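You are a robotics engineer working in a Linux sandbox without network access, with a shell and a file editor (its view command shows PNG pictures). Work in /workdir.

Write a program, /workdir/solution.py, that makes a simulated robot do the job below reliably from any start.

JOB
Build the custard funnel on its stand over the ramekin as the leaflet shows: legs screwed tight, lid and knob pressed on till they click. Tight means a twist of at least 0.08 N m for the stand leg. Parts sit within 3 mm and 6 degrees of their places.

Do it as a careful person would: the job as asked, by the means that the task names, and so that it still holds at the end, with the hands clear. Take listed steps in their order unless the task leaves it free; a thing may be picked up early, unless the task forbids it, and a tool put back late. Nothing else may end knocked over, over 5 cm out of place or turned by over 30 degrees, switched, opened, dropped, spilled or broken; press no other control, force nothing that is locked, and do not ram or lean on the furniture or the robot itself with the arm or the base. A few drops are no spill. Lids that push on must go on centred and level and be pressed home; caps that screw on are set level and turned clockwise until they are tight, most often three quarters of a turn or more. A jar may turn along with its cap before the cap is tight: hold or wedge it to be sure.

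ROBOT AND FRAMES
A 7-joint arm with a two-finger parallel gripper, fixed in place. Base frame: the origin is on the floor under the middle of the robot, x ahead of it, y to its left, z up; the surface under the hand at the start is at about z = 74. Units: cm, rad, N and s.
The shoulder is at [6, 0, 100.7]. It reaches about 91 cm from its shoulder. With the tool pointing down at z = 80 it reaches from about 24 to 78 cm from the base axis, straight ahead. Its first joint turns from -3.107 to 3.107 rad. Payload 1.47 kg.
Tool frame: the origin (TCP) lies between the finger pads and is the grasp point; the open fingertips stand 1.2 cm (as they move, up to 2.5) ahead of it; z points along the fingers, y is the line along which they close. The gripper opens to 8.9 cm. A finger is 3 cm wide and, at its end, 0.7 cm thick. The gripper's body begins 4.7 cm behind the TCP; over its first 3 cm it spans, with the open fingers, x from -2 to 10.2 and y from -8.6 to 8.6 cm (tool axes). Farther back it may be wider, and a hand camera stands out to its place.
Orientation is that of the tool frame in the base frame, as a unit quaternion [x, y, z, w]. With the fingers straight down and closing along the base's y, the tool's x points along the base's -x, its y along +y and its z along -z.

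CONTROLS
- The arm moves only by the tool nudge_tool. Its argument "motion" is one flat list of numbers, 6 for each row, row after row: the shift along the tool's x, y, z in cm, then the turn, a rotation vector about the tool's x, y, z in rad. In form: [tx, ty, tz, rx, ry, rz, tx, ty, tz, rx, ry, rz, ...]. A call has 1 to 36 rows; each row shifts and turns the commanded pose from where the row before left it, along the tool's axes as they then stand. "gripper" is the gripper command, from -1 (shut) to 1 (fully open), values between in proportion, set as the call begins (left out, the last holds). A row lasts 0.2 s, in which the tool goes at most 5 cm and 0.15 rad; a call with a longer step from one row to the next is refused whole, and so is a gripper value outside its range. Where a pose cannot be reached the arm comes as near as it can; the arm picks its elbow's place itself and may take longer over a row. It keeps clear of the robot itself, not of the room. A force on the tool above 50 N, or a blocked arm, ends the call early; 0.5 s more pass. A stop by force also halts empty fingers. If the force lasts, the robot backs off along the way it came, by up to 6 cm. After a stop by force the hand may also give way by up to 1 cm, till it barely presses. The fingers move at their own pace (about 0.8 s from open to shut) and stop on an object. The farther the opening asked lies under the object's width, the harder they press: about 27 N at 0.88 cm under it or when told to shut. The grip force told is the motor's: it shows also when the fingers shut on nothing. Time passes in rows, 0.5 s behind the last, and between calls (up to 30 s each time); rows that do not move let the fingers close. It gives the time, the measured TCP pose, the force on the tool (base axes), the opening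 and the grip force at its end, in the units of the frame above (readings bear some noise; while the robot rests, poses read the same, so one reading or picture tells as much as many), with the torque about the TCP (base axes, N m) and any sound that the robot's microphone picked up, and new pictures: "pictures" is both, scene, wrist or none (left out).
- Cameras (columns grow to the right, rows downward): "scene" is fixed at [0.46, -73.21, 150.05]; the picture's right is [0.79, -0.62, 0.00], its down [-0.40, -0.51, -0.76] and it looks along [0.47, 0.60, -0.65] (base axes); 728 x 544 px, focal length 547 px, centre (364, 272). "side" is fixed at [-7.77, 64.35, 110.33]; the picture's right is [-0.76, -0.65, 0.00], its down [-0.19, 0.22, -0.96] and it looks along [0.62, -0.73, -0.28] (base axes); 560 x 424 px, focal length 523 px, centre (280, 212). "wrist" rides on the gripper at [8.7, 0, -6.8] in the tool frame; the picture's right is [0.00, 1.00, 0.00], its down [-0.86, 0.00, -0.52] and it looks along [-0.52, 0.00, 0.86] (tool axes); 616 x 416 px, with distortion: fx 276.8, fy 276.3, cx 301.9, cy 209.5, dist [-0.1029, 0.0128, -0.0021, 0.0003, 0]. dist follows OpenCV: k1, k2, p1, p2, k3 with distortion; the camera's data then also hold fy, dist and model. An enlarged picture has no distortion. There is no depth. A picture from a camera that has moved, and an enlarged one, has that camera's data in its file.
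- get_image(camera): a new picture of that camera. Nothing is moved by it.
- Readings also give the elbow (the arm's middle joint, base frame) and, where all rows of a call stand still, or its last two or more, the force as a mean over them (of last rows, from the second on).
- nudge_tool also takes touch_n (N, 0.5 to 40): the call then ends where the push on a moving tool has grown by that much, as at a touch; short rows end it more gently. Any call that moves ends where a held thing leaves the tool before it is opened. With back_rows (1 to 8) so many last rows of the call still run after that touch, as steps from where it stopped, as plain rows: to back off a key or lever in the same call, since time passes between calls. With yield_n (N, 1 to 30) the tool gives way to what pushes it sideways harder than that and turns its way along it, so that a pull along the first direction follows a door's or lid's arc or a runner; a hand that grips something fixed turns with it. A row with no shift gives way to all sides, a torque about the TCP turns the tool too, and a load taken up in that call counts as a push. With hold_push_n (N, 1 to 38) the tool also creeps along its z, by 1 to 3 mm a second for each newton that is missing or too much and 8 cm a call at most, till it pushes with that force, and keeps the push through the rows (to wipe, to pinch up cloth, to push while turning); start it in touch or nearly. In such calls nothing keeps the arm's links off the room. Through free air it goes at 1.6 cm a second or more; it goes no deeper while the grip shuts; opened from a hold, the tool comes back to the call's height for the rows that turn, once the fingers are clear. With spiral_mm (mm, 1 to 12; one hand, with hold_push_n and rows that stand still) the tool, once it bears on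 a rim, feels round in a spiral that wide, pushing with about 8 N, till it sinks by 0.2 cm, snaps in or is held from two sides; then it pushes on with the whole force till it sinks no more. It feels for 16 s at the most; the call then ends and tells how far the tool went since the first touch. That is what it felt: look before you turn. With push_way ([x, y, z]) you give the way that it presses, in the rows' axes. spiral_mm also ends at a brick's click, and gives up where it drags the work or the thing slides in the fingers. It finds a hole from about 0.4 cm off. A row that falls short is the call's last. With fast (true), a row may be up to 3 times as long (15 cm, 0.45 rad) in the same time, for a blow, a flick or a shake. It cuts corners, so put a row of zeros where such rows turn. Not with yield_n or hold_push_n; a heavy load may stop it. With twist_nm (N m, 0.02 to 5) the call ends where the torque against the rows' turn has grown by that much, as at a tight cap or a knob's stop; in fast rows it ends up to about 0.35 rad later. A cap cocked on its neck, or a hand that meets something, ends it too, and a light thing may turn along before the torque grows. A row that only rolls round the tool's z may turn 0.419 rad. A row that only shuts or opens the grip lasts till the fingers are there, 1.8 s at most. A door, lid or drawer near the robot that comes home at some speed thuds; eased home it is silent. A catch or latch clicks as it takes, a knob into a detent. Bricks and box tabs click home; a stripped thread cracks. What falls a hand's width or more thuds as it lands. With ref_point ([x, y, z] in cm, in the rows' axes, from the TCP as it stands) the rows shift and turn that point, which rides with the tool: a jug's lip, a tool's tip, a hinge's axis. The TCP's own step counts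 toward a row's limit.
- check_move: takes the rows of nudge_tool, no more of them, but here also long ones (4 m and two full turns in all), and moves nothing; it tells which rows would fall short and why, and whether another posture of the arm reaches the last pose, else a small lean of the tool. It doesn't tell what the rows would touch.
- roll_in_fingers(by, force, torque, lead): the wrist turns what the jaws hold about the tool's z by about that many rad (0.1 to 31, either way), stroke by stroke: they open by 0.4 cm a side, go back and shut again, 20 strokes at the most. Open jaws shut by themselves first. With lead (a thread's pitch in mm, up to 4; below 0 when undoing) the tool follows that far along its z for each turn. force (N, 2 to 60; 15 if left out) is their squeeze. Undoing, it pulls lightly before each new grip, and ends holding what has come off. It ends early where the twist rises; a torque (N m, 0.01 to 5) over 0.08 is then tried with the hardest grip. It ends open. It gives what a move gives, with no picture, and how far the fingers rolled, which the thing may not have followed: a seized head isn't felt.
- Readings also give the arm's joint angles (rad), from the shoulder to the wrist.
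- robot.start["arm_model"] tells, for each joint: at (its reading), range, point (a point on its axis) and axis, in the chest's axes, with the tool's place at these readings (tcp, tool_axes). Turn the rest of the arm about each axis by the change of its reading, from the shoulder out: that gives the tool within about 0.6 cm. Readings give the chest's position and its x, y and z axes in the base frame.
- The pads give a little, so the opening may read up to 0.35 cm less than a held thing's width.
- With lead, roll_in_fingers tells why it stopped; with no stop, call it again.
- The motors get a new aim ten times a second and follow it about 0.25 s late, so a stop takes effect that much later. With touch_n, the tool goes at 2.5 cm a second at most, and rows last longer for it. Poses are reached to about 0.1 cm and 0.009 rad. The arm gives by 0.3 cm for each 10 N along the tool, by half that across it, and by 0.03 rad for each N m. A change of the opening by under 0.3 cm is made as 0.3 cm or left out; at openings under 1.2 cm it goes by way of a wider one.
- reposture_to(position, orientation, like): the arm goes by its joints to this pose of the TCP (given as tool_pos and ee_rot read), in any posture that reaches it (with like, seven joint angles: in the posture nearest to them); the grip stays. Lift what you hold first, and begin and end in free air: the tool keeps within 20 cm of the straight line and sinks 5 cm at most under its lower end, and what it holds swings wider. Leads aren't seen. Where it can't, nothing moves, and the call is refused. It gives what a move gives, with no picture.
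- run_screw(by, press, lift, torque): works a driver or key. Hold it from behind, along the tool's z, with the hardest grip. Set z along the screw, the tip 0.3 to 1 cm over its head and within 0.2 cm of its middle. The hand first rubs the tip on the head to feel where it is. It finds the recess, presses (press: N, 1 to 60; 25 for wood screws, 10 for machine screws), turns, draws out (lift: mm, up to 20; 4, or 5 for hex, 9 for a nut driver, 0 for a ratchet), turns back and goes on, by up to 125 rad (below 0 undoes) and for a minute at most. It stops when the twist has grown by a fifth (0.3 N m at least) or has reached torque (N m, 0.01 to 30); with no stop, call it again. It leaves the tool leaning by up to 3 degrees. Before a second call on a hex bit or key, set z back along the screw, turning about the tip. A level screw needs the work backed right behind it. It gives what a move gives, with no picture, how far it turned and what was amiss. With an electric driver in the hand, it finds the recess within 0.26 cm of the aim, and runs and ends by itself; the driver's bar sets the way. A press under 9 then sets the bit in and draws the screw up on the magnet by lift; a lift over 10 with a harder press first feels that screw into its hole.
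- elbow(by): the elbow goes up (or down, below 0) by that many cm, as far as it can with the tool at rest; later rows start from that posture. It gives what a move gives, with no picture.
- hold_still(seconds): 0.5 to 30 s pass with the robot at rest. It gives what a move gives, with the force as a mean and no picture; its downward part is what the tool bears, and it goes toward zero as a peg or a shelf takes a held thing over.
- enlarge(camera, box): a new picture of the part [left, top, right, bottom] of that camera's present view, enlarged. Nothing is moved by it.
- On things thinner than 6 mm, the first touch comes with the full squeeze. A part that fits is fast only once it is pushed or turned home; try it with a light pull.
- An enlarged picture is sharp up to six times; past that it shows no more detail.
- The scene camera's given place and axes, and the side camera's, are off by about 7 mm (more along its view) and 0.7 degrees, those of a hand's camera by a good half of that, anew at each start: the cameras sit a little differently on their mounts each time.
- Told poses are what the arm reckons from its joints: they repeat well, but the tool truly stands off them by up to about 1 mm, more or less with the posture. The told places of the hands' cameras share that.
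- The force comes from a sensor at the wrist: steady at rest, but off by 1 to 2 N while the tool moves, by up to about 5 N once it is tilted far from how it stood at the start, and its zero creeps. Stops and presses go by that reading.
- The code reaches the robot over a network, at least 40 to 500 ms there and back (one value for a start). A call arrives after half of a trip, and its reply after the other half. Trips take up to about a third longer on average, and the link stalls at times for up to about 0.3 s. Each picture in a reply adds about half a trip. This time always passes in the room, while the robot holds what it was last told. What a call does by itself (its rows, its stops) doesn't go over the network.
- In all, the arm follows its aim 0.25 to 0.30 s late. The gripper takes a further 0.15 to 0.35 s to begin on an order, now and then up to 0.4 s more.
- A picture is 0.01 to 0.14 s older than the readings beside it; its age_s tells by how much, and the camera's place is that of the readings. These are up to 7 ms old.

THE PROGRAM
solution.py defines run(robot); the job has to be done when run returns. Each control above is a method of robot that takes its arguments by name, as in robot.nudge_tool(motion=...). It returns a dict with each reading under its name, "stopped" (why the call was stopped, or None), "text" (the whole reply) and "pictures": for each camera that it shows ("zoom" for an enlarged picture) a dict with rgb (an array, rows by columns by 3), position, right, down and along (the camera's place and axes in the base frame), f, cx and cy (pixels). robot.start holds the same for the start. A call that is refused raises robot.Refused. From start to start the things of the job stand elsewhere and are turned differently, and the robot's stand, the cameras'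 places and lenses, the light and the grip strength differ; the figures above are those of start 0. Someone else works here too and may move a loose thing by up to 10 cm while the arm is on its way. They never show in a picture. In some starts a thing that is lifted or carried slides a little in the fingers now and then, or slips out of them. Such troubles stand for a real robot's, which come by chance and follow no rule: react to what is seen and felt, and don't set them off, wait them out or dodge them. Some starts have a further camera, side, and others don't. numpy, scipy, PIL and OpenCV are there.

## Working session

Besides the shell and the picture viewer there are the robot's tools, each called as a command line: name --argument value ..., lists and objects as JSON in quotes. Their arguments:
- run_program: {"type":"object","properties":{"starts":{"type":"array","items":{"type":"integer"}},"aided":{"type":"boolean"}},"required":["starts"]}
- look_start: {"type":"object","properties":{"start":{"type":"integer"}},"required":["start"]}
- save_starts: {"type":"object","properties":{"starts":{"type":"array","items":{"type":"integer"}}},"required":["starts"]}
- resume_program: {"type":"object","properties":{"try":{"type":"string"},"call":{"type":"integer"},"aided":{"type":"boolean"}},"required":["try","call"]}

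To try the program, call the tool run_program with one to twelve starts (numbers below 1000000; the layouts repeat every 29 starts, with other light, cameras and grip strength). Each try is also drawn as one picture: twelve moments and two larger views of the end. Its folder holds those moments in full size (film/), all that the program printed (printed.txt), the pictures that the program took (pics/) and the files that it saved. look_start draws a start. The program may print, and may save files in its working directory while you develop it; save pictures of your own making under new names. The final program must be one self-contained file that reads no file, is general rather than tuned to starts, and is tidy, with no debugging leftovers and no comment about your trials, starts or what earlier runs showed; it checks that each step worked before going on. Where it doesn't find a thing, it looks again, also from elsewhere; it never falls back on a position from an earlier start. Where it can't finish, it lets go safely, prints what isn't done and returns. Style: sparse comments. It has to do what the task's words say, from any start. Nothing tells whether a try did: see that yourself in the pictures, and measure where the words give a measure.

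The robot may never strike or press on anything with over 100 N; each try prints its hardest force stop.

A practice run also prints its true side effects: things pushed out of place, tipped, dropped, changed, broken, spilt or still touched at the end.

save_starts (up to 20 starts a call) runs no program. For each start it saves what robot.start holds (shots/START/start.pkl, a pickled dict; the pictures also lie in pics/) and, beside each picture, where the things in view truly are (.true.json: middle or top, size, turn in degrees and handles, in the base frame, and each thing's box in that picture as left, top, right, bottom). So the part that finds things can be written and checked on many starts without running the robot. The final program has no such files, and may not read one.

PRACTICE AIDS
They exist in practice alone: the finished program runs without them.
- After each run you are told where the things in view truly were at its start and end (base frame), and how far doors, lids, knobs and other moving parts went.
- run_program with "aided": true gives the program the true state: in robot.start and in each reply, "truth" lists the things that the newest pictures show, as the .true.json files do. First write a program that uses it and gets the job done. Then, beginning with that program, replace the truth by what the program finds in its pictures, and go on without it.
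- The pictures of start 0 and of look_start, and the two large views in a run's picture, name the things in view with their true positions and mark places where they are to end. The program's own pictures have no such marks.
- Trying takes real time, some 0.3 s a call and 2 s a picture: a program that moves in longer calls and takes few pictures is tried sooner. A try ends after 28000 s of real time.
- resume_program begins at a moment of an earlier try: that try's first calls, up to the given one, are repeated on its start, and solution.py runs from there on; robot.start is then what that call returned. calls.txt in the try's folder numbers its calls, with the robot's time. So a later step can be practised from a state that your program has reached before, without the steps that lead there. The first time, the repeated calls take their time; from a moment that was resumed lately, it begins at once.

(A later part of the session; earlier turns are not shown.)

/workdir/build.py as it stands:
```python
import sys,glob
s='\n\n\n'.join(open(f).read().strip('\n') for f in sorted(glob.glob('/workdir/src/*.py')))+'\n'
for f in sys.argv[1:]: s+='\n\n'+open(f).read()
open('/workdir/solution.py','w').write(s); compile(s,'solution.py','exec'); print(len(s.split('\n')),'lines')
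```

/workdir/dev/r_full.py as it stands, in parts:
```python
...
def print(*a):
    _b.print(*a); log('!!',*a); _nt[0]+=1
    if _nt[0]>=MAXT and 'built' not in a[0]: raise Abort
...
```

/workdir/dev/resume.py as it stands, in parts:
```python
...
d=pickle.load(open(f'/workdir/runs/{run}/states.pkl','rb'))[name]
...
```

run_program --starts '[224,225,226,227,228,314,315,303,306,317,293,298]'

```text
start 224: the program ran to its end; ended at 1057 s after 500 calls; force stops 0; side effects: none; picture: runs/033_start224/film.png
truly, at the start (base frame, cm): stand foot middle [39.0, 33.1, 75.1], turned 80.0 degrees; orange ramekin middle [16.9, 38.1, 77.3], turned -45.0 degrees; stand ring middle [11.2, 54.3, 76.3], turned -45.0 degrees; steel funnel middle [26.6, 48.2, 80.8], turned -45.0 degrees; plunger middle [59.6, 27.8, 82.4], turned -45.0 degrees; strainer disc middle [41.2, 9.5, 76.6], turned 84.0 degrees; coil spring middle [71.7, 4.2, 76.5], turned -59.0 degrees; spring collar middle [68.8, 18.6, 76.1], turned -45.0 degrees; finger bar middle [61.4, 14.0, 76.2], turned -45.0 degrees; stand leg middle [17.6, 67.8, 82.7], turned -45.0 degrees; stand leg middle [21.8, 63.6, 82.7], turned -45.0 degrees; stand leg middle [26.0, 59.3, 82.7], turned -45.0 degrees; funnel lid middle [58.4, 3.8, 76.1], turned 53.0 degrees; plunger knob middle [79.0, 26.8, 75.2], turned -44.0 degrees; funnel valve board middle [59.3, 11.9, 75.6], turned -45.0 degrees
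truly, at the end (base frame, cm): stand foot middle [39.0, 33.1, 75.1], turned 80.0 degrees; orange ramekin middle [38.9, 33.2, 77.6], turned -104.0 degrees; stand ring middle [39.5, 33.9, 89.8], turned -40.0 degrees; steel funnel middle [38.9, 33.3, 86.6], turned -81.0 degrees; plunger middle [38.9, 33.3, 88.6], turned -36.0 degrees; strainer disc middle [38.9, 33.3, 90.0], turned 109.0 degrees; coil spring middle [38.9, 33.3, 89.6], turned -18.0 degrees; spring collar middle [38.8, 33.3, 91.6], turned -13.0 degrees; finger bar middle [38.8, 33.3, 94.4], turned -40.0 degrees; stand leg middle [41.2, 26.9, 83.1], turned 45.0 degrees; stand leg middle [32.5, 34.2, 83.1], turned 44.0 degrees; stand leg middle [43.2, 38.2, 83.1], turned 95.0 degrees; funnel lid middle [38.9, 33.3, 92.7], turned 108.0 degrees; plunger knob middle [38.9, 33.3, 96.4], turned -46.0 degrees; funnel stand board middle [17.8, 51.6, 76.7], turned -44.0 degrees; funnel leaflet middle [59.1, 57.4, 87.3], turned -47.0 degrees
ramekin: it did not come up
The funnel is built.

start 225: the program ran to its end; ended at 1002 s after 443 calls; force stops 0; side effects: none; picture: runs/033_start225/film.png
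truly, at the start (base frame, cm): stand foot middle [38.7, -20.8, 75.1], turned -7.0 degrees; orange ramekin middle [25.1, -3.4, 77.3], turned 20.0 degrees; stand ring middle [38.2, 15.0, 76.3], turned -91.0 degrees; steel funnel middle [44.4, -0.4, 80.8], turned -91.0 degrees; plunger middle [51.0, -35.6, 82.4], turned -90.0 degrees; strainer disc middle [27.1, -40.6, 76.6], turned 19.0 degrees; coil spring middle [31.3, -61.4, 76.5], turned 45.0 degrees; spring collar middle [51.0, -48.6, 76.1], turned -90.0 degrees; finger bar middle [42.5, -46.6, 76.2], turned -90.0 degrees; stand leg middle [52.3, 19.7, 82.7], turned -91.0 degrees; stand leg middle [52.2, 13.7, 82.7], turned -91.0 degrees; stand leg middle [52.1, 7.7, 82.7], turned -91.0 degrees; funnel lid middle [49.1, -57.7, 76.1], turned -103.0 degrees; plunger knob middle [59.8, -47.5, 75.5], turned 31.0 degrees; funnel valve board middle [39.5, -46.6, 75.6], turned -90.0 degrees
truly, at the end (base frame, cm): stand foot middle [38.7, -20.8, 75.1], turned -8.0 degrees; orange ramekin middle [38.7, -20.8, 77.6], turned -10.0 degrees; stand ring middle [39.5, -21.4, 89.8], turned -128.0 degrees; steel funnel middle [38.7, -20.8, 86.6], turned -121.0 degrees; plunger middle [38.8, -20.8, 88.6], turned -99.0 degrees; strainer disc middle [38.7, -20.8, 90.0], turned 54.0 degrees; coil spring middle [38.7, -20.8, 89.6], turned 98.0 degrees; spring collar middle [38.8, -20.8, 91.6], turned -75.0 degrees; finger bar middle [38.8, -20.8, 94.4], turned 51.0 degrees; stand leg middle [43.9, -24.9, 83.1], turned 15.0 degrees; stand leg middle [32.6, -23.3, 83.1], turned 9.0 degrees; stand leg middle [39.6, -14.3, 83.1], turned 9.0 degrees; funnel lid middle [38.7, -20.8, 92.7], turned -92.0 degrees; plunger knob middle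 [38.8, -20.9, 96.4], turned 46.0 degrees; funnel valve board middle [39.5, -46.6, 75.6], turned -90.0 degrees
The funnel is built.

start 226: the program ran to its end; ended at 1025 s after 442 calls; force stops 0; side effects: none; picture: runs/033_start226/film.png
truly, at the start (base frame, cm): stand foot middle [42.1, 30.2, 75.1], turned 121.0 degrees; orange ramekin middle [17.6, 34.2, 77.3], turned 145.0 degrees; stand ring middle [16.1, 51.4, 76.3], turned -45.0 degrees; steel funnel middle [31.5, 45.3, 80.8], turned -45.0 degrees; plunger middle [62.0, 25.3, 82.4], turned -42.0 degrees; strainer disc middle [46.2, 3.9, 76.6], turned 137.0 degrees; coil spring middle [76.9, 6.9, 76.5], turned 132.0 degrees; spring collar middle [71.6, 16.6, 76.1], turned -42.0 degrees; finger bar middle [64.4, 11.6, 76.2], turned -42.0 degrees; stand leg middle [22.5, 64.9, 82.7], turned -45.0 degrees; stand leg middle [26.7, 60.7, 82.7], turned -45.0 degrees; stand leg middle [31.0, 56.4, 82.7], turned -45.0 degrees; funnel lid middle [67.4, -3.4, 76.1], turned -169.0 degrees; plunger knob middle [58.5, 4.9, 76.4], turned 173.0 degrees; funnel stand board middle [22.5, 48.6, 76.7], turned -45.0 degrees; funnel leaflet middle [59.7, 54.9, 87.3], turned -42.0 degrees
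truly, at the end (base frame, cm): stand foot middle [41.9, 30.3, 75.1], turned 120.0 degrees; orange ramekin middle [41.8, 30.3, 77.6], turned 121.0 degrees; stand ring middle [42.7, 29.8, 89.8], turned -119.0 degrees; steel funnel middle [41.8, 30.3, 86.6], turned -70.0 degrees; plunger middle [41.8, 30.4, 88.6], turned -23.0 degrees; strainer disc middle [41.8, 30.4, 90.0], turned -175.0 degrees; finger bar middle [41.8, 30.4, 94.4], turned 120.0 degrees; stand leg middle [47.7, 27.0, 83.1], turned 15.0 degrees; stand leg middle [36.2, 26.9, 83.1], turned 102.0 degrees; stand leg middle [41.9, 36.9, 83.1], turned 88.0 degrees; funnel lid middle [41.8, 30.3, 92.7], turned -124.0 degrees; plunger knob middle [41.8, 30.4, 96.4], turned -146.0 degrees; funnel valve board middle [62.4, 9.5, 75.6], turned -42.0 degrees; funnel leaflet middle [59.7, 54.9, 87.3], turned -42.0 degrees
The funnel is built.

start 227: the program ran to its end; ended at 1146 s after 508 calls; force stops 0; side effects: none; picture: runs/033_start227/film.png
truly, at the start (base frame, cm): stand foot middle [47.9, 26.5, 75.1], turned 117.0 degrees; orange ramekin middle [25.1, 31.7, 77.3], turned -21.0 degrees; stand ring middle [23.3, 52.7, 76.3], turned -47.0 degrees; steel funnel middle [38.6, 46.0, 80.8], turned -47.0 degrees; plunger middle [70.2, 24.3, 82.4], turned -45.0 degrees; strainer disc middle [59.3, 12.9, 76.6], turned 143.0 degrees; coil spring middle [56.8, -3.5, 74.6], turned -48.0 degrees; spring collar middle [79.4, 15.1, 76.1], turned -45.0 degrees; finger bar middle [72.0, 10.5, 76.2], turned -45.0 degrees; stand leg middle [30.1, 66.0, 82.7], turned -47.0 degrees; stand leg middle [34.2, 61.6, 82.7], turned -47.0 degrees; stand leg middle [38.4, 57.2, 82.7],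 turned -47.0 degrees; funnel lid middle [67.5, -8.0, 76.1], turned 73.0 degrees; plunger knob middle [88.8, -4.3, 75.2], turned 67.0 degrees
truly, at the end (base frame, cm): stand foot middle [47.6, 26.4, 75.1], turned 117.0 degrees; orange ramekin middle [47.6, 26.5, 77.6], turned -51.0 degrees; stand ring middle [47.7, 27.4, 89.8], turned -3.0 degrees; steel funnel middle [47.6, 26.5, 86.6], turned -73.0 degrees; plunger middle [47.7, 26.5, 88.6], turned -28.0 degrees; strainer disc middle [47.6, 26.5, 90.0], turned 162.0 degrees; coil spring middle [47.7, 26.5, 89.6], turned -31.0 degrees; spring collar middle [47.6, 26.6, 91.6], turned -27.0 degrees; finger bar middle [47.7, 26.6, 94.4], turned 117.0 degrees; stand leg middle [53.2, 22.8, 83.1], turned 81.0 degrees; stand leg middle [41.8, 23.4, 83.1], turned 87.0 degrees; stand leg middle [48.0, 33.0, 83.1], turned 100.0 degrees; funnel lid middle [47.6, 26.5, 92.7], turned 101.0 degrees; plunger knob middle [47.7, 26.5, 96.4], turned -169.0 degrees; funnel valve board middle [69.9, 8.3, 75.6], turned -45.0 degrees
knob: it needs another grip
knob: the way was cut short: out of reach, approached as far as the arm can: row 18 (row 18: joint 6 at its end (1 is at the shoulder); short by 1.6 cm and 0.105 rad)
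knob: the way was cut short: out of reach, approached as far as the arm can: row 1 (row 1: joint 6, 7 at its end (1 is at the shoulder); short by 0.4 cm and 0.035 rad)
knob: the way was cut short: out of reach, approached as far as the arm can: row 2 (row 2: joint 6, 7 at its end (1 is at the shoulder); short by 0.3 cm and 0.07 rad)
knob: the way was cut short: out of reach, approached as far as the arm can: row 8 (row 8: joint 5, 7 at its end (1 is at the shoulder); short by 0.9 cm and 0.035 rad)
The funnel is built.

start 228: the program ran to its end; ended at 1157 s after 516 calls; force stops 0; side effects: none; picture: runs/033_start228/film.png
truly, at the start (base frame, cm): stand foot middle [34.3, -14.8, 75.1], turned 179.0 degrees; orange ramekin middle [28.4, 5.0, 77.3], turned 3.0 degrees; stand ring middle [36.3, 18.7, 76.3], turned -86.0 degrees; steel funnel middle [43.8, 3.9, 80.8], turned -86.0 degrees; plunger middle [50.3, -31.3, 82.4], turned -89.0 degrees; strainer disc middle [36.9, -31.5, 76.6], turned -133.0 degrees; coil spring middle [59.0, -49.7, 75.6], turned 75.0 degrees; spring collar middle [50.6, -44.3, 76.1], turned -89.0 degrees; finger bar middle [42.1, -42.5, 76.2], turned -89.0 degrees; stand leg middle [50.1, 24.6, 82.7], turned -86.0 degrees; stand leg middle [50.4, 18.6, 82.7], turned -86.0 degrees; stand leg middle [50.8, 12.6, 82.7], turned -86.0 degrees; funnel lid middle [29.3, -57.0, 76.1], turned 154.0 degrees; plunger knob middle [40.7, -50.5, 76.4], turned -116.0 degrees; funnel valve board middle [39.1, -42.6, 75.6], turned -89.0 degrees; funnel leaflet middle [73.6, -11.9, 87.3], turned -82.0 degrees
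truly, at the end (base frame, cm): stand foot middle [33.9, -14.7, 75.1], turned 178.0 degrees; orange ramekin middle [33.9, -14.7, 77.6], turned -40.0 degrees; stand ring middle [34.8, -14.2, 89.8], turned -62.0 degrees; steel funnel middle [34.0, -14.8, 86.6], turned -131.0 degrees; plunger middle [34.0, -14.8, 88.6], turned -86.0 degrees; strainer disc middle [34.0, -14.8, 90.0], turned -102.0 degrees; coil spring middle [34.1, -14.7, 89.6], turned 76.0 degrees; spring collar middle [34.0, -14.8, 91.6], turned -93.0 degrees; finger bar middle [34.0, -14.8, 94.4], turned -63.0 degrees; stand leg middle [33.7, -21.3, 83.1], turned 20.0 degrees; stand leg middle [28.4, -11.1, 83.1], turned 35.0 degrees; stand leg middle [39.8, -11.6, 83.1], turned 27.0 degrees; funnel lid middle [34.0, -14.8, 92.7], turned -137.0 degrees; plunger knob middle [34.1, -14.8, 96.4], turned 179.0 degrees; funnel valve board middle [39.1, -42.6, 75.6], turned -89.0 degrees
lid: the way was cut short: stopped in row 7: the held thing left the tool; the commanded pose is now the measured one
lid: it did not come up
knob: the way was cut short: stopped in row 16: the held thing left the tool; the commanded pose is now the measured one
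The funnel is built.

start 314: the program ran to its end; ended at 1143 s after 485 calls; force stops 0; side effects: none; picture: runs/033_start314/film.png
truly, at the start (base frame, cm): stand foot middle [47.9, 26.5, 75.1], turned 117.0 degrees; orange ramekin middle [25.1, 31.7, 77.3], turned -21.0 degrees; stand ring middle [23.3, 52.7, 76.3], turned -47.0 degrees; steel funnel middle [38.6, 46.0, 80.8], turned -47.0 degrees; plunger middle [70.2, 24.3, 82.4], turned -45.0 degrees; strainer disc middle [59.3, 12.9, 76.6], turned 143.0 degrees; coil spring middle [56.8, -3.5, 74.6], turned -48.0 degrees; spring collar middle [79.4, 15.1, 76.1], turned -45.0 degrees; finger bar middle [72.0, 10.5, 76.2], turned -45.0 degrees; stand leg middle [30.1, 66.0, 82.7], turned -47.0 degrees; stand leg middle [34.2, 61.6, 82.7], turned -47.0 degrees; stand leg middle [38.4, 57.2, 82.7], turned -47.0 degrees; funnel lid middle [67.5, -8.0, 76.1], turned 73.0 degrees; plunger knob middle [88.8, -4.3, 75.2], turned 67.0 degrees; funnel stand board middle [29.6, 49.7, 76.7], turned -47.0 degrees
truly, at the end (base frame, cm): stand foot middle [47.9, 26.4, 75.1], turned 117.0 degrees; orange ramekin middle [47.9, 26.3, 77.6], turned -51.0 degrees; stand ring middle [48.7, 25.9, 89.8], turned -123.0 degrees; steel funnel middle [48.0, 26.5, 86.6], turned -76.0 degrees; plunger middle [48.0, 26.4, 88.6], turned -29.0 degrees; strainer disc middle [48.0, 26.5, 90.0], turned 165.0 degrees; coil spring middle [48.0, 26.5, 89.6], turned -36.0 degrees; spring collar middle [48.0, 26.4, 91.6], turned -37.0 degrees; finger bar middle [48.0, 26.5, 94.4], turned 114.0 degrees; stand leg middle [53.4, 22.8, 83.1], turned 77.0 degrees; stand leg middle [42.0, 23.4, 83.1], turned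 88.0 degrees; stand leg middle [48.2, 33.0, 83.1], turned 88.0 degrees; funnel lid middle [48.0, 26.5, 92.7], turned 114.0 degrees; plunger knob middle [48.0, 26.4, 96.4], turned -174.0 degrees; funnel stand board middle [29.6, 49.7, 76.7], turned -47.0 degrees
knob: it needs another grip
The funnel is built.

start 315: the program ran to its end; ended at 988 s after 441 calls; force stops 0; side effects: none; picture: runs/033_start315/film.png
truly, at the start (base frame, cm): stand foot middle [34.3, -14.8, 75.1], turned 179.0 degrees; orange ramekin middle [28.4, 5.0, 77.3], turned 3.0 degrees; stand ring middle [36.3, 18.7, 76.3], turned -86.0 degrees; steel funnel middle [43.8, 3.9, 80.8], turned -86.0 degrees; plunger middle [50.3, -31.3, 82.4], turned -89.0 degrees; strainer disc middle [36.9, -31.5, 76.6], turned -133.0 degrees; coil spring middle [59.0, -49.7, 75.6], turned 75.0 degrees; spring collar middle [50.6, -44.3, 76.1], turned -89.0 degrees; finger bar middle [42.1, -42.5, 76.2], turned -89.0 degrees; stand leg middle [50.1, 24.6, 82.7], turned -86.0 degrees; stand leg middle [50.4, 18.6, 82.7], turned -86.0 degrees; stand leg middle [50.8, 12.6, 82.7], turned -86.0 degrees; funnel lid middle [29.3, -57.0, 76.1], turned 154.0 degrees; plunger knob middle [40.7, -50.5, 76.4], turned -116.0 degrees; funnel leaflet middle [73.6, -11.9, 87.3], turned -82.0 degrees; funnel valve board middle [39.1, -42.6, 75.6], turned -89.0 degrees
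truly, at the end (base frame, cm): stand foot middle [34.3, -14.8, 75.1], turned 180.0 degrees; orange ramekin middle [34.3, -14.7, 77.6], turned -40.0 degrees; stand ring middle [34.3, -15.7, 89.8], turned 180.0 degrees; steel funnel middle [34.4, -14.8, 86.6], turned -125.0 degrees; plunger middle [34.5, -14.8, 88.6], turned -81.0 degrees; strainer disc middle [34.4, -14.8, 90.0], turned -127.0 degrees; coil spring middle [34.4, -14.7, 89.6], turned 80.0 degrees; spring collar middle [34.4, -14.8, 91.6], turned -39.0 degrees; finger bar middle [34.5, -14.8, 94.4], turned -60.0 degrees; stand leg middle [34.2, -21.4, 83.1], turned 14.0 degrees; stand leg middle [28.6, -11.4, 83.1], turned 35.0 degrees; stand leg middle [40.0, -11.5, 83.1], turned 38.0 degrees; funnel lid middle [34.4, -14.8, 92.7], turned -155.0 degrees; plunger knob middle [34.5, -14.7, 96.4], turned -98.0 degrees; funnel stand board middle [39.3, 12.4, 76.7], turned -86.0 degrees
The funnel is built.

start 303: the program ran to its end; ended at 1163 s after 449 calls; force stops 0; side effects: none; picture: runs/033_start303/film.png
truly, at the start (base frame, cm): stand foot middle [47.1, 32.4, 75.1], turned -131.0 degrees; orange ramekin middle [17.2, 33.8, 77.3], turned 125.0 degrees; stand ring middle [15.6, 51.5, 76.3], turned -48.0 degrees; steel funnel middle [30.7, 44.5, 80.8], turned -48.0 degrees; plunger middle [62.8, 24.4, 82.4], turned -43.0 degrees; strainer disc middle [45.5, 8.9, 76.6], turned 60.0 degrees; coil spring middle [87.8, 11.7, 75.6], turned 145.0 degrees; spring collar middle [72.3, 15.5, 76.1], turned -43.0 degrees; finger bar middle [65.0, 10.7, 76.2], turned -43.0 degrees; stand leg middle [22.8, 64.6, 82.7], turned -48.0 degrees; stand leg middle [26.8, 60.2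, 82.7], turned -48.0 degrees; stand leg middle [30.8, 55.7, 82.7], turned -48.0 degrees; funnel lid middle [72.8, 1.1, 76.1], turned 65.0 degrees; plunger knob middle [59.2, -9.6, 76.4], turned 56.0 degrees; funnel valve board middle [62.9, 8.5, 75.6], turned -43.0 degrees
truly, at the end (base frame, cm): stand foot middle [47.0, 32.4, 75.1], turned -130.0 degrees; orange ramekin middle [46.9, 32.4, 77.6], turned 95.0 degrees; stand ring middle [47.2, 33.4, 89.8], turned -10.0 degrees; steel funnel middle [47.1, 32.5, 86.6], turned -82.0 degrees; plunger middle [47.1, 32.5, 88.6], turned -35.0 degrees; strainer disc middle [47.1, 32.5, 90.0], turned 71.0 degrees; coil spring middle [47.1, 32.5, 89.6], turned -143.0 degrees; spring collar middle [47.1, 32.5, 91.6], turned -20.0 degrees; finger bar middle [47.1, 32.5, 94.4], turned 110.0 degrees; stand leg middle [52.1, 28.1, 83.1], turned 31.0 degrees; stand leg middle [40.8, 30.1, 83.1], turned 100.0 degrees; stand leg middle [48.2, 38.9, 83.1], turned 93.0 degrees; funnel lid middle [47.1, 32.5, 92.7], turned 119.0 degrees; plunger knob middle [47.0, 32.5, 96.4], turned 119.0 degrees; funnel leaflet middle [58.2, 54.0, 87.3], turned -46.0 degrees; funnel valve board middle [62.9, 8.5, 75.6], turned -43.0 degrees
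The funnel is built.

start 306: the program ran to its end; ended at 1000 s after 452 calls; force stops 0; side effects: none; picture: runs/033_start306/film.png
truly, at the start (base frame, cm): stand foot middle [48.3, -8.3, 75.1], turned -87.0 degrees; orange ramekin middle [29.4, 7.8, 77.3], turned 12.0 degrees; stand ring middle [41.3, 25.3, 76.3], turned -92.0 degrees; steel funnel middle [47.2, 9.8, 80.8], turned -92.0 degrees; plunger middle [56.8, -27.5, 82.4], turned -90.0 degrees; strainer disc middle [29.8, -29.2, 76.6], turned 36.0 degrees; coil spring middle [52.6, -50.8, 76.5], turned 4.0 degrees; spring collar middle [56.8, -40.5, 76.1], turned -90.0 degrees; finger bar middle [48.3, -38.5, 76.2], turned -90.0 degrees; stand leg middle [55.6, 29.7, 82.7], turned -92.0 degrees; stand leg middle [55.3, 23.7, 82.7], turned -92.0 degrees; stand leg middle [55.1, 17.7, 82.7], turned -92.0 degrees; funnel lid middle [32.9, -53.9, 75.8], turned -42.0 degrees; plunger knob middle [65.6, -43.5, 75.5], turned 169.0 degrees; funnel stand board middle [43.6, 18.7, 76.7], turned -92.0 degrees
truly, at the end (base frame, cm): stand foot middle [48.3, -8.3, 75.1], turned -87.0 degrees; orange ramekin middle [48.3, -8.3, 77.6], turned -144.0 degrees; stand ring middle [49.3, -8.3, 89.8], turned -87.0 degrees; steel funnel middle [48.3, -8.3, 86.6], turned -109.0 degrees; plunger middle [48.3, -8.3, 88.6], turned -65.0 degrees; strainer disc middle [48.3, -8.3, 90.0], turned 82.0 degrees; coil spring middle [48.3, -8.3, 89.6], turned 24.0 degrees; spring collar middle [48.2, -8.3, 91.6], turned -86.0 degrees; finger bar middle [48.3, -8.3, 94.4], turned -88.0 degrees; stand leg middle [45.2, -14.2, 83.1], turned -34.0 degrees; stand leg middle [44.7, -2.8, 83.1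], turned 58.0 degrees; stand leg middle [54.8, -8.0, 83.1], turned 36.0 degrees; funnel lid middle [48.3, -8.3, 92.7], turned 6.0 degrees; plunger knob middle [48.3, -8.3, 96.4], turned -166.0 degrees; funnel valve board middle [45.3, -38.5, 75.6], turned -90.0 degrees; funnel leaflet middle [77.4, -10.9, 87.3], turned -84.0 degrees
The funnel is built.

start 317: the program ran to its end; ended at 1111 s after 477 calls; force stops 0; side effects: none; picture: runs/033_start317/film.png
truly, at the start (base frame, cm): stand foot middle [48.3, 34.7, 75.1], turned -64.0 degrees; orange ramekin middle [26.0, 35.7, 77.3], turned -128.0 degrees; stand ring middle [19.7, 53.5, 76.3], turned -45.0 degrees; steel funnel middle [35.2, 47.3, 80.8], turned -45.0 degrees; plunger middle [67.4, 26.5, 82.4], turned -47.0 degrees; strainer disc middle [46.3, 10.8, 76.6], turned -64.0 degrees; coil spring middle [75.0, 7.7, 76.5], turned 78.0 degrees; spring collar middle [76.3, 17.0, 76.1], turned -47.0 degrees; finger bar middle [68.7, 12.7, 76.2], turned -47.0 degrees; stand leg middle [26.2, 67.0, 82.7], turned -45.0 degrees; stand leg middle [30.4, 62.7, 82.7], turned -45.0 degrees; stand leg middle [34.6, 58.5, 82.7], turned -45.0 degrees; funnel lid middle [87.7, 15.2, 75.8], turned 94.0 degrees; plunger knob middle [78.8, 27.1, 75.5], turned -97.0 degrees; funnel stand board middle [26.1, 50.7, 76.7], turned -45.0 degrees; funnel leaflet middle [62.5, 56.1, 87.3], turned -44.0 degrees
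truly, at the end (base frame, cm): stand foot middle [48.2, 34.6, 75.1], turned -65.0 degrees; orange ramekin middle [48.1, 34.6, 77.6], turned -77.0 degrees; stand ring middle [49.0, 35.1, 89.8], turned -65.0 degrees; steel funnel middle [48.1, 34.7, 86.6], turned -94.0 degrees; plunger middle [48.1, 34.8, 88.6], turned -50.0 degrees; strainer disc middle [48.1, 34.7, 90.0], turned -42.0 degrees; coil spring middle [48.1, 34.7, 89.6], turned 92.0 degrees; spring collar middle [48.1, 34.7, 91.6], turned -42.0 degrees; finger bar middle [48.1, 34.8, 94.4], turned 115.0 degrees; stand leg middle [47.7, 28.0, 83.1], turned 78.0 degrees; stand leg middle [42.8, 38.3, 83.1], turned 91.0 degrees; stand leg middle [54.2, 37.4, 83.1], turned 95.0 degrees; funnel lid middle [48.1, 34.7, 92.7], turned 106.0 degrees; plunger knob middle [48.1, 34.8, 96.4], turned -43.0 degrees; funnel leaflet middle [62.5, 56.1, 87.3], turned -44.0 degrees; funnel stand board middle [26.1, 50.7, 76.7], turned -45.0 degrees
ramekin: it is no longer where it was
The funnel is built.

start 293: the program ran to its end; ended at 981 s after 451 calls; force stops 0; side effects: none; picture: runs/033_start293/film.png
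truly, at the start (base frame, cm): stand foot middle [39.6, -4.5, 75.1], turned -90.0 degrees; orange ramekin middle [32.6, 12.5, 77.3], turned 161.0 degrees; stand ring middle [43.1, 28.1, 76.3], turned -89.0 degrees; steel funnel middle [50.0, 13.0, 80.8], turned -89.0 degrees; plunger middle [57.1, -20.9, 82.4], turned -92.0 degrees; strainer disc middle [32.8, -25.3, 76.6], turned -163.0 degrees; coil spring middle [62.5, -42.6, 74.6], turned -92.0 degrees; spring collar middle [56.6, -33.9, 76.1], turned -92.0 degrees; finger bar middle [48.2, -31.5, 76.2], turned -92.0 degrees; stand leg middle [57.1, 33.5, 82.7], turned -89.0 degrees; stand leg middle [57.2, 27.5, 82.7], turned -89.0 degrees; stand leg middle [57.3, 21.5, 82.7], turned -89.0 degrees; funnel lid middle [51.3, -42.8, 76.1], turned 175.0 degrees; plunger knob middle [64.8, -40.1, 75.5], turned -178.0 degrees; funnel valve board middle [45.2, -31.4, 75.6], turned -92.0 degrees; funnel leaflet middle [74.9, 1.1, 87.3], turned -87.0 degrees
truly, at the end (base frame, cm): stand foot middle [39.5, -4.4, 75.1], turned -89.0 degrees; orange ramekin middle [39.5, -4.3, 77.6], turned 113.0 degrees; stand ring middle [40.5, -4.4, 89.8], turned -89.0 degrees; steel funnel middle [39.6, -4.4, 86.6], turned -113.0 degrees; plunger middle [39.6, -4.4, 88.6], turned -72.0 degrees; strainer disc middle [39.6, -4.4, 90.0], turned -119.0 degrees; coil spring middle [39.5, -4.4, 89.6], turned -66.0 degrees; spring collar middle [39.5, -4.4, 91.6], turned -73.0 degrees; finger bar middle [39.6, -4.4, 94.4], turned -90.0 degrees; stand leg middle [36.3, -10.2, 83.1], turned -23.0 degrees; stand leg middle [36.1, 1.2, 83.1], turned 62.0 degrees; stand leg middle [46.1, -4.3, 83.1], turned 48.0 degrees; funnel lid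 middle [39.6, -4.4, 92.7], turned -156.0 degrees; plunger knob middle [39.6, -4.4, 96.4], turned -161.0 degrees; funnel stand board middle [45.8, 21.7, 76.7], turned -89.0 degrees
spring: the fingers met something
The funnel is built.

start 298: the program ran to its end; ended at 1029 s after 465 calls; force stops 0; side effects: none; picture: runs/033_start298/film.png
truly, at the start (base frame, cm): stand foot middle [48.7, -10.7, 75.1], turned -112.0 degrees; orange ramekin middle [33.3, 9.7, 77.3], turned 35.0 degrees; stand ring middle [42.6, 24.9, 76.3], turned -91.0 degrees; steel funnel middle [48.7, 9.4, 80.8], turned -91.0 degrees; plunger middle [57.2, -30.0, 82.4], turned -93.0 degrees; strainer disc middle [32.9, -30.7, 76.6], turned 159.0 degrees; coil spring middle [51.1, -53.0, 76.5], turned -158.0 degrees; spring collar middle [56.5, -43.0, 76.1], turned -93.0 degrees; finger bar middle [48.1, -40.6, 76.2], turned -93.0 degrees; stand leg middle [56.7, 29.5, 82.7], turned -91.0 degrees; stand leg middle [56.6, 23.6, 82.7], turned -91.0 degrees; stand leg middle [56.4, 17.6, 82.7], turned -91.0 degrees; funnel lid middle [31.1, -46.9, 76.1], turned -2.0 degrees; plunger knob middle [68.8, -48.2, 75.2], turned -80.0 degrees; funnel valve board middle [45.1, -40.5, 75.6], turned -93.0 degrees
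truly, at the end (base frame, cm): stand foot middle [48.6, -10.6, 75.1], turned -112.0 degrees; orange ramekin middle [48.6, -10.7, 77.6], turned -5.0 degrees; stand ring middle [49.6, -11.0, 89.8], turned -111.0 degrees; steel funnel middle [48.7, -10.7, 86.6], turned -127.0 degrees; plunger middle [48.8, -10.7, 88.6], turned -81.0 degrees; strainer disc middle [48.7, -10.7, 90.0], turned -171.0 degrees; coil spring middle [48.7, -10.7, 89.6], turned -122.0 degrees; spring collar middle [48.8, -10.7, 91.6], turned -81.0 degrees; finger bar middle [48.8, -10.7, 94.4], turned -52.0 degrees; stand leg middle [54.8, -13.1, 83.1], turned -29.0 degrees; stand leg middle [43.5, -14.7, 83.1], turned 44.0 degrees; stand leg middle [47.7, -4.1, 83.1], turned 32.0 degrees; funnel lid middle [48.7, -10.7, 92.7], turned 49.0 degrees; plunger knob middle [48.8, -10.6, 96.4], turned -105.0 degrees; funnel stand board middle [45.0, 18.3, 76.7], turned -91.0 degrees; funnel leaflet middle [78.4, -10.1, 87.3], turned -80.0 degrees
The funnel is built.
```

```bash
cd /workdir && tail -n 95 runs/033_start227/calls.txt | awk '{printf "%s %s %s | ", $1,$2,substr($4,1,6)}'; echo; ls runs/033_start227/pics | grep png | tail -40 | tr '\n' ' '; echo; cat dev/resume.py; cat dev/r_full.py | head -70; python3 -c "
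import pickle;d=pickle.load(open('shots/0/start.pkl','rb'));print([j['range'] for j in d['arm_model']['joints']] if 'joints' in d['arm_model'] else d['arm_model'])"
```

```text
414 948.4 enlarg | 415 951.4 nudge_ | 416 951.6 enlarg | 417 953.5 nudge_ | 418 953.7 enlarg | 419 958.3 nudge_ | 420 958.4 enlarg | 421 962.0 nudge_ | 422 964.3 nudge_ | 423 965.2 nudge_ | 424 968.9 nudge_ | 425 976.2 nudge_ | 426 978.0 elbow | 427 985.9 nudge_ | 428 987.2 nudge_ | 429 988.5 nudge_ | 430 991.0 nudge_ | 431 997.6 nudge_ | 432 997.7 enlarg | 433 1000.3 nudge_ | 434 1000.4 enlarg | 435 1008.4 nudge_ | 436 1010.1 elbow | 437 1010.2 enlarg | 438 1013.9 nudge_ | 439 1015.7 nudge_ | 440 1016.6 nudge_ | 441 1020.3 nudge_ | 442 1025.4 nudge_ | 443 1026.7 nudge_ | 444 1027.6 nudge_ | 445 1028.7 nudge_ | 446 1029.7 nudge_ | 447 1030.6 nudge_ | 448 1031.9 nudge_ | 449 1032.8 nudge_ | 450 1033.7 nudge_ | 451 1036.8 nudge_ | 452 1039.3 nudge_ | 453 1043.5 nudge_ | 454 1045.3 elbow | 455 1053.2 nudge_ | 456 1054.4 nudge_ | 457 1055.9 nudge_ | 458 1057.0 nudge_ | 459 1061.5 nudge_ | 460 1062.8 elbow | 461 1062.9 get_im | 462 1065.5 nudge_ | 463 1065.6 get_im | 464 1070.5 nudge_ | 465 1070.6 enlarg | 466 1074.0 nudge_ | 467 1074.2 enlarg | 468 1080.9 nudge_ | 469 1082.8 elbow | 470 1082.9 enlarg | 471 1086.3 nudge_ | 472 1088.2 nudge_ | 473 1089.1 nudge_ | 474 1092.8 nudge_ | 475 1098.6 nudge_ | 476 1098.8 enlarg | 477 1099.1 enlarg | 478 1101.6 nudge_ | 479 1101.7 enlarg | 480 1102.0 enlarg | 481 1103.3 nudge_ | 482 1106.4 nudge_ | 483 1107.3 nudge_ | 484 1109.3 nudge_ | 485 1110.2 nudge_ | 486 1112.3 nudge_ | 487 1113.2 nudge_ | 488 1115.3 nudge_ | 489 1116.2 nudge_ | 490 1118.8 nudge_ | 491 1119.7 nudge_ | 492 1121.3 nudge_ | 493 1122.2 nudge_ | 494 1124.3 nudge_ | 495 1125.2 nudge_ | 496 1128.8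 nudge_ | 497 1133.7 nudge_ | 498 1135.0 nudge_ | 499 1136.1 nudge_ | 500 1138.2 nudge_ | 501 1138.3 enlarg | 502 1140.2 nudge_ | 503 1140.4 enlarg | 504 1141.8 nudge_ | 505 1142.0 enlarg | 506 1144.0 nudge_ | 507 1144.1 enlarg | 508 1146.0 nudge_ | 
405_zoom.png 407_zoom.png 409_zoom.png 411_zoom.png 417_zoom.png 418_zoom.png 420_zoom.png 421_zoom.png 430_zoom.png 432_zoom.png 434_zoom.png 436_zoom.png 438_zoom.png 444_zoom.png 445_zoom.png 447_zoom.png 448_zoom.png 455_zoom.png 457_zoom.png 459_zoom.png 461_zoom.png 463_zoom.png 465_zoom.png 467_zoom.png 480_zoom.png 482_zoom.png 485_zoom.png 510_wrist.png 512_wrist.png 514_zoom.png 516_zoom.png 519_zoom.png 526_zoom.png 527_zoom.png 529_zoom.png 530_zoom.png 551_zoom.png 553_zoom.png 555_zoom.png 557_zoom.png 
import sys,pickle,subprocess
run,name=sys.argv[1],sys.argv[2]
d=pickle.load(open(f'/workdir/runs/{run}/states.pkl','rb'))[name]
calls=[l for l in open(f'/workdir/runs/{run}/calls.txt')]
open('/tmp/res.py','w').write('RESUME=%r\n'%d+('ONLY=%r\n'%sys.argv[3].split(',') if len(sys.argv)>3 else ''))
subprocess.run(['python3','build.py','dev/hook.py','dev/r_full.py','/tmp/res.py'])
print('my n',d['n'],'lines',len(calls))
# ---- dev: traced run
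_N={'stand foot':'foot','orange ramekin':'ramekin','stand ring':'ring','steel funnel':'funnel','plunger':'plunger','strainer disc':'strainer','coil spring':'spring','spring collar':'collar','finger bar':'bar','stand leg':'leg','funnel lid':'lid','plunger knob':'knob'}
_R={v:k for k,v in _N.items()}
_spy=None
_nt=[0]; MAXT=7
class Abort(BaseException): pass
def print(*a):
    _b.print(*a); log('!!',*a); _nt[0]+=1
    if _nt[0]>=MAXT and 'built' not in a[0]: raise Abort
def _kind(t): return next((k for k,s in SHAPES.items() if s is t.shape),None)
def _err(t):
    k=_kind(t); T=_spy.T.get(_R.get(k))
    if not T: return ''
    m=t.middle+(t.pose.R@[0.93,0,0]*0 if k=='ring' else 0)
    u=min(T,key=lambda u:norm(np.array(u['centre'])-m)); c=np.array(u['centre'])
    if k=='ring': c=c-0.93*radial(np.radians(u['yaw']+90))
    return 'err %s tilt %.1f/%s'%(m-c,np.degrees(t.pose.tilt),u['tilt'])
_settle=settle
def settle(thing,*a,**k):
    r,t=_settle(thing,*a,**k)
    if _spy.tag.startswith('check_grip'): return r,t
    log('     settle',_kind(t),'%.2f'%r,t.middle,'by',t.middle-thing.middle,_err(t)); return r,t
def _trace(cls,name,show=lambda s,r:''):
    f=getattr(cls,name)
    def g(s,*a,**k):
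        t0=_time.process_time(); old=_spy.tag; _spy.tag=name+' '+(a[0] if a and isinstance(a[0],str) else '')
        if name in('mount',): log('==',name,a[0],'call',_spy.n); _save(s,a[0])
        try: r=f(s,*a,**k)
        finally: _spy.tag=old
        log('   >',name,*[x for x in a if isinstance(x,(str,float,int))],show(s,r),'cpu %.1f'%(_time.process_time()-t0)); return r
    setattr(cls,name,g)
def _state(s):
    P=lambda t:(t.pose.p.round(4).tolist(),rotvec(t.pose.R).round(6).tolist())
    return dict(fix=(s.arm.fix.p.tolist(),rotvec(s.arm.fix.R).tolist()),loose={n:P(t) for n,t in s.loose.items()},stand={n:P(t) for n,t in s.stand.items()},
        holders={n:P(t) for n,t in s.holders.items()},trays=[P(t) for t in s.trays],leaflet=s.leaflet and P(s.leaflet),n=_spy.n)
_states={}
def _save(s,name): _states[name]=_state(s); _pk.dump(_states,open('states.pkl','wb'))
def _load(s,d):
    Q=lambda p:Pose(p[0],rot(p[1]))
    s.arm.fix=Q(d['fix']); s.trays=[Thing(TRAY,Q(p)) for p in d['trays']]; s.leaflet=d['leaflet'] and Thing(LEAFLET,Q(d['leaflet']))
    s.loose={n:Thing(SHAPES[kind_of(n)],Q(p)) for n,p in d['loose'].items()}; s.stand={n:Thing(SHAPES[kind_of(n)],Q(p)) for n,p in d['stand'].items()}
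    s.holders={n:Thing(HOLDERS[kind_of(n)],Q(p)) for n,p in d['holders'].items()}
for _n in ('trim','square_bar','centre_funnel','mount','fetch','examine','set_down','lower','screw','start_thread','press','search_stand','look_around','sweep','calibrate'): _trace(Builder,_n)
_cg=Builder.check_grip
def _check(s):
    a=s.held.moved(s.arm.tool); _cg(s); b=s.held.moved(s.arm.tool); return 'by %s %s'%(b.middle-a.middle,_err(b))
Builder.check_grip=_check; _trace(Builder,'check_grip',lambda s,r:r)
for _n in ('inspect','lid_offset','bar_turn'): _trace(Builder,_n,lambda s,r:r)
_trace(Builder,'line_up',lambda s,r:np.array(r))
_trace(Builder,'survey',lambda s,r:'fix %s %s '%(s.arm.fix.p,np.degrees(rotvec(s.arm.fix.R)))+' '.join('%s %s'%(n,t.middle) for n,t in s.loose.items() if n in('lid','ramekin','strainer','knob','spring')))
_trace(Builder,'choose_hold',lambda s,r:'w %.1f cost %.2f lean %.2f head %.2f open %.1f contact %s'%(r.grip.width,r.cost,lean_of(r.tool),polar(r.tool)[3],r.opening,r.contact))
_rate=rate; _last=[0]
def rate(*a,**k): _last[0]=_rate(*a,**k); return _last[0]
_trace(Builder,'track_stand',lambda s,r:'%s %.2f %s %.1f %s'%(r,_last[0],s.stand[s.anchor].middle,np.degrees(s.stand[s.anchor].pose.yaw),_err(s.stand[s.anchor])))
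_run=run; RESUME=None; ONLY=None
def run(robot):
    global _spy,STEPS
    _spy=Spy(robot,RESUME['n'] if RESUME else 0)
    if RESUME:
        Builder.survey=lambda s:_load(s,RESUME); STEPS=[n for n in STEPS if n not in RESUME['stand']]
    if ONLY: STEPS=[n for n in STEPS if n in ONLY]
    try: _run(_spy)
    except Abort: pass
    except Exception: log(_tb.format_exc()); _b.print('CRASH')
    finally: _spy.save()
{'at': [0.53774, 0.01676, 0.05969, 1.86541, -0.00122, 1.25891, -2.54434], 'range': [[-3.05433, 3.05433], [-2.02458, 2.05949], [-3.05433, 3.05433], [-0.05236, 3.15905], [-3.05433, 3.05433], [-1.65806, 3.10669], [-3.05433, 3.05433]], 'point': [[6.0, 0.0, 0.0], [6.0, 0.0, 0.0], [6.42, 0.25, 29.3], [10.76, 3.2, 29.21], [39.68, 22.88, 26.09], [39.68, 22.88, 26.09], [45.96, 27.16, 16.39]], 'axis': [[0.0, 0.0, 1.0], [-0.5122, 0.8589, 0.0], [0.0144, 0.0086, 0.9999], [-0.5626, 0.8267, 0.001], [0.7868, 0.5358, -0.3064], [-0.5629, 0.8265, -0.0001], [0.0005, 0.0001, -1.0]], 'slides': [False, False, False, False, False, False, False], 'tcp': [45.97, 27.17, 1.41], 'tool_axes': [[-1.0, -0.0007, -0.0005], [-0.0007, 1.0, 0.0001], [0.0005, 0.0001, -1.0]]}
```

View /workdir/runs/033_start227/film.png

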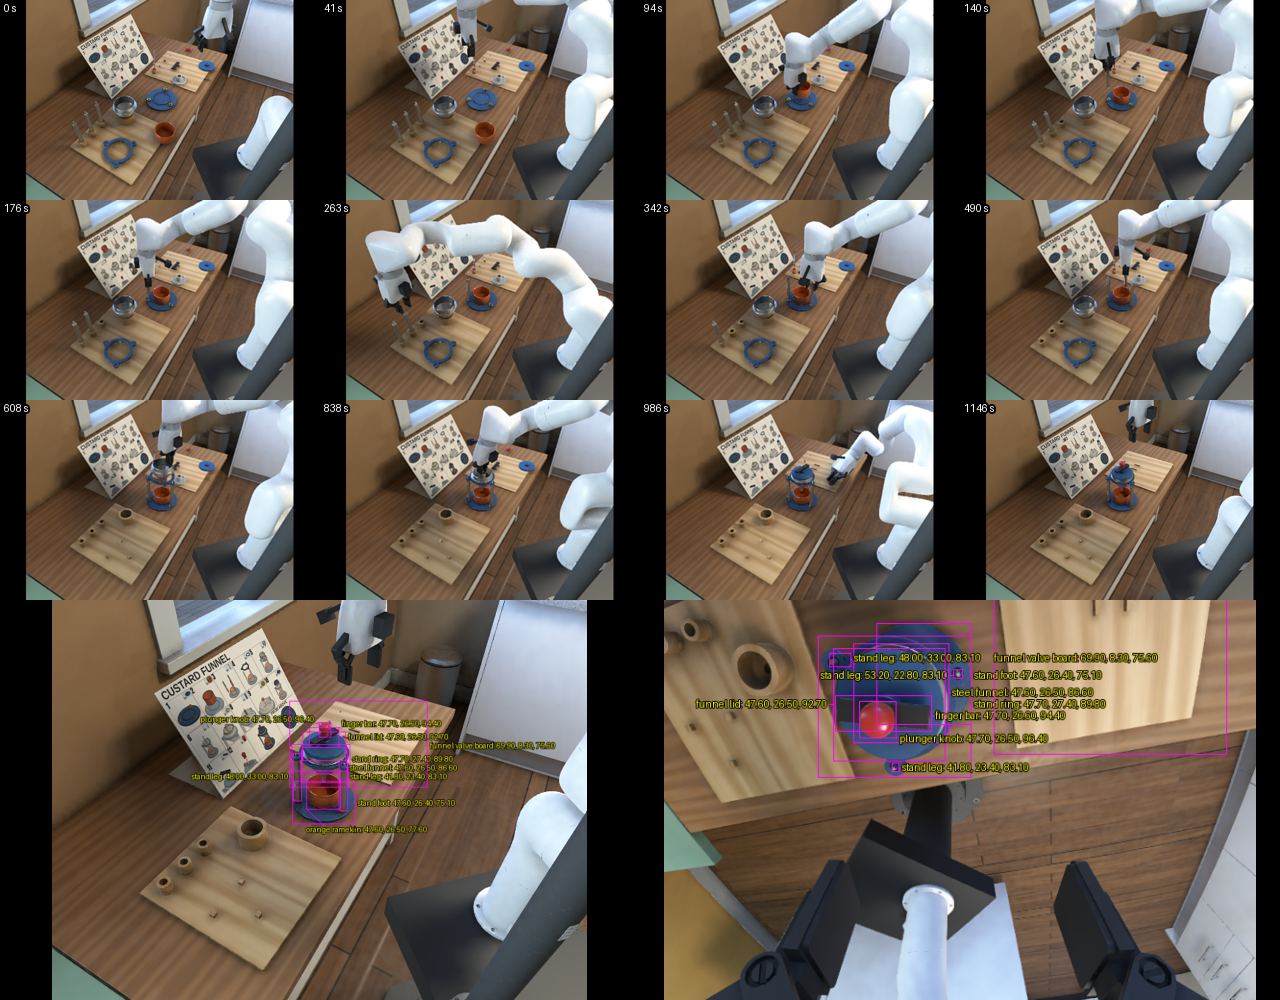

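```bash
cd /workdir && cp solution.py /tmp/solution_033.py && cp solution.py solution_033.bak && rm -rf /tmp/src_033 && cp -r src /tmp/src_033 && python3 build.py dev/hook.py dev/r_full.py && awk '{printf "%s %s | ", $1,substr($4,1,3)}' runs/033_start224/calls.txt | cut -c2200-5400
```

```text
1802 lines
 | 232 enl | 233 nud | 234 enl | 235 nud | 236 enl | 237 nud | 238 enl | 239 nud | 240 nud | 241 nud | 242 nud | 243 nud | 244 enl | 245 enl | 246 nud | 247 enl | 248 enl | 249 nud | 250 nud | 251 nud | 252 nud | 253 nud | 254 enl | 255 nud | 256 enl | 257 nud | 258 enl | 259 nud | 260 enl | 261 nud | 262 enl | 263 nud | 264 nud | 265 nud | 266 nud | 267 nud | 268 enl | 269 enl | 270 nud | 271 enl | 272 enl | 273 nud | 274 nud | 275 nud | 276 nud | 277 nud | 278 enl | 279 nud | 280 enl | 281 nud | 282 enl | 283 nud | 284 enl | 285 nud | 286 enl | 287 nud | 288 nud | 289 nud | 290 nud | 291 nud | 292 enl | 293 enl | 294 nud | 295 enl | 296 enl | 297 nud | 298 nud | 299 nud | 300 nud | 301 nud | 302 enl | 303 nud | 304 enl | 305 nud | 306 enl | 307 nud | 308 enl | 309 nud | 310 enl | 311 nud | 312 nud | 313 nud | 314 nud | 315 nud | 316 enl | 317 enl | 318 nud | 319 enl | 320 enl | 321 nud | 322 nud | 323 nud | 324 nud | 325 nud | 326 nud | 327 enl | 328 nud | 329 enl | 330 nud | 331 enl | 332 nud | 333 enl | 334 nud | 335 enl | 336 nud | 337 nud | 338 nud | 339 nud | 340 nud | 341 enl | 342 enl | 343 nud | 344 enl | 345 enl | 346 nud | 347 nud | 348 nud | 349 nud | 350 nud | 351 nud | 352 enl | 353 nud | 354 enl | 355 nud | 356 enl | 357 nud | 358 enl | 359 nud | 360 enl | 361 nud | 362 nud | 363 nud | 364 nud | 365 nud | 366 enl | 367 enl | 368 nud | 369 enl | 370 enl | 371 nud | 372 nud | 373 nud | 374 nud | 375 nud | 376 enl | 377 nud | 378 enl | 379 nud | 380 enl | 381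 nud | 382 enl | 383 nud | 384 enl | 385 nud | 386 nud | 387 nud | 388 nud | 389 nud | 390 enl | 391 enl | 392 nud | 393 enl | 394 enl | 395 nud | 396 nud | 397 nud | 398 nud | 399 nud | 400 nud | 401 nud | 402 nud | 403 enl | 404 nud | 405 enl | 406 nud | 407 enl | 408 nud | 409 enl | 410 nud | 411 enl | 412 nud | 413 nud | 414 nud | 415 nud | 416 nud | 417 enl | 418 enl | 419 nud | 420 enl | 421 enl | 422 nud | 423 nud | 424 nud | 425 nud | 426 nud | 427 enl | 428 nud | 429 enl | 430 nud | 431 enl | 432 nud | 433 enl | 434 nud | 435 elb | 436 enl | 437 nud | 438 nud | 439 nud | 440 nud | 441 nud | 442 enl | 443 enl | 444 nud | 445 enl | 446 enl | 447 nud | 448 nud | 449 nud | 450 nud | 451 nud | 452 nud | 453 nud | 454 nud | 455 nud | 456 nud | 457 nud | 458 nud | 459 nud | 460 nud | 461 nud | 462 nud | 463 nud | 464 nud | 465 nud | 466 nud | 467 nud | 468 nud | 469 nud | 470 nud | 471 nud | 472 nud | 473 nud | 474 nud | 475 nud | 476 nud | 477 nud | 478 nud | 479 nud | 480 nud | 481 nud | 482 nud | 483 enl | 484 nud | 485 enl | 486 nud | 487 enl | 488 nud | 489 enl | 490 nud | 491 nud | 492 nud | 493 nud | 494 nud | 495 nud | 496 nud | 497 enl | 498 nud | 499 enl | 500 nud | 
```

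run_program --starts '[227,224]' --aided true

```text
start 227: the program ran to its end; ended at 1080 s after 467 calls; force stops 0; side effects: none; picture: runs/034_start227/film.png
truly, at the start (base frame, cm): stand foot middle [47.9, 26.5, 75.1], turned 117.0 degrees; orange ramekin middle [25.1, 31.7, 77.3], turned -21.0 degrees; stand ring middle [23.3, 52.7, 76.3], turned -47.0 degrees; steel funnel middle [38.6, 46.0, 80.8], turned -47.0 degrees; plunger middle [70.2, 24.3, 82.4], turned -45.0 degrees; strainer disc middle [59.3, 12.9, 76.6], turned 143.0 degrees; coil spring middle [56.8, -3.5, 74.6], turned -48.0 degrees; spring collar middle [79.4, 15.1, 76.1], turned -45.0 degrees; finger bar middle [72.0, 10.5, 76.2], turned -45.0 degrees; stand leg middle [30.1, 66.0, 82.7], turned -47.0 degrees; stand leg middle [34.2, 61.6, 82.7], turned -47.0 degrees; stand leg middle [38.4, 57.2, 82.7], turned -47.0 degrees; funnel lid middle [67.5, -8.0, 76.1], turned 73.0 degrees; plunger knob middle [88.8, -4.3, 75.2], turned 67.0 degrees
truly, at the end (base frame, cm): stand foot middle [47.6, 26.4, 75.1], turned 115.0 degrees; orange ramekin middle [47.6, 26.3, 77.6], turned -48.0 degrees; stand ring middle [47.7, 27.3, 89.8], turned -4.0 degrees; steel funnel middle [47.6, 26.3, 86.6], turned -71.0 degrees; plunger middle [47.6, 26.3, 88.6], turned -26.0 degrees; strainer disc middle [47.6, 26.3, 90.0], turned -178.0 degrees; coil spring middle [47.6, 26.3, 89.6], turned -117.0 degrees; spring collar middle [47.6, 26.3, 91.6], turned -67.0 degrees; finger bar middle [47.6, 26.3, 94.4], turned 115.0 degrees; stand leg middle [53.1, 22.6, 83.1], turned 79.0 degrees; stand leg middle [41.7, 23.5, 83.1], turned 62.0 degrees; stand leg middle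 [48.2, 32.9, 83.1], turned 85.0 degrees; funnel lid middle [47.6, 26.3, 92.7], turned 111.0 degrees; plunger knob middle [47.7, 26.3, 96.4], turned -157.0 degrees; funnel stand board middle [29.6, 49.7, 76.7], turned -47.0 degrees
knob: it needs another grip
The funnel is built.

start 224: the program ran to its end; ended at 1144 s after 562 calls; force stops 0; side effects: none; picture: runs/034_start224/film.png
truly, at the start (base frame, cm): stand foot middle [39.0, 33.1, 75.1], turned 80.0 degrees; orange ramekin middle [16.9, 38.1, 77.3], turned -45.0 degrees; stand ring middle [11.2, 54.3, 76.3], turned -45.0 degrees; steel funnel middle [26.6, 48.2, 80.8], turned -45.0 degrees; plunger middle [59.6, 27.8, 82.4], turned -45.0 degrees; strainer disc middle [41.2, 9.5, 76.6], turned 84.0 degrees; coil spring middle [71.7, 4.2, 76.5], turned -59.0 degrees; spring collar middle [68.8, 18.6, 76.1], turned -45.0 degrees; finger bar middle [61.4, 14.0, 76.2], turned -45.0 degrees; stand leg middle [17.6, 67.8, 82.7], turned -45.0 degrees; stand leg middle [21.8, 63.6, 82.7], turned -45.0 degrees; stand leg middle [26.0, 59.3, 82.7], turned -45.0 degrees; funnel lid middle [58.4, 3.8, 76.1], turned 53.0 degrees; plunger knob middle [79.0, 26.8, 75.2], turned -44.0 degrees; funnel valve board middle [59.3, 11.9, 75.6], turned -45.0 degrees
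truly, at the end (base frame, cm): stand foot middle [38.9, 33.1, 75.1], turned 80.0 degrees; orange ramekin middle [38.9, 33.0, 77.6], turned -83.0 degrees; stand ring middle [39.6, 33.8, 89.8], turned -40.0 degrees; steel funnel middle [39.0, 33.1, 86.6], turned -63.0 degrees; plunger middle [38.9, 33.1, 88.6], turned -40.0 degrees; strainer disc middle [39.0, 33.1, 90.0], turned 127.0 degrees; coil spring middle [38.9, 33.0, 89.6], turned -14.0 degrees; spring collar middle [38.9, 33.0, 91.6], turned -26.0 degrees; finger bar middle [38.9, 33.1, 94.4], turned -42.0 degrees; stand leg middle [41.2, 26.8, 83.1], turned 42.0 degrees; stand leg middle [32.5, 34.2, 83.1], turned 52.0 degrees; stand leg middle [43.2, 38.1, 83.1], turned 110.0 degrees; funnel lid middle [39.0, 33.1, 92.7], turned 91.0 degrees; plunger knob middle [38.9, 33.0, 96.4], turned -53.0 degrees; funnel stand board middle [17.6, 51.6, 76.7], turned -45.0 degrees; funnel leaflet middle [59.1, 57.4, 87.3], turned -47.0 degrees
strainer: the fingers missed it
strainer: it does not go down
The funnel is built.
```

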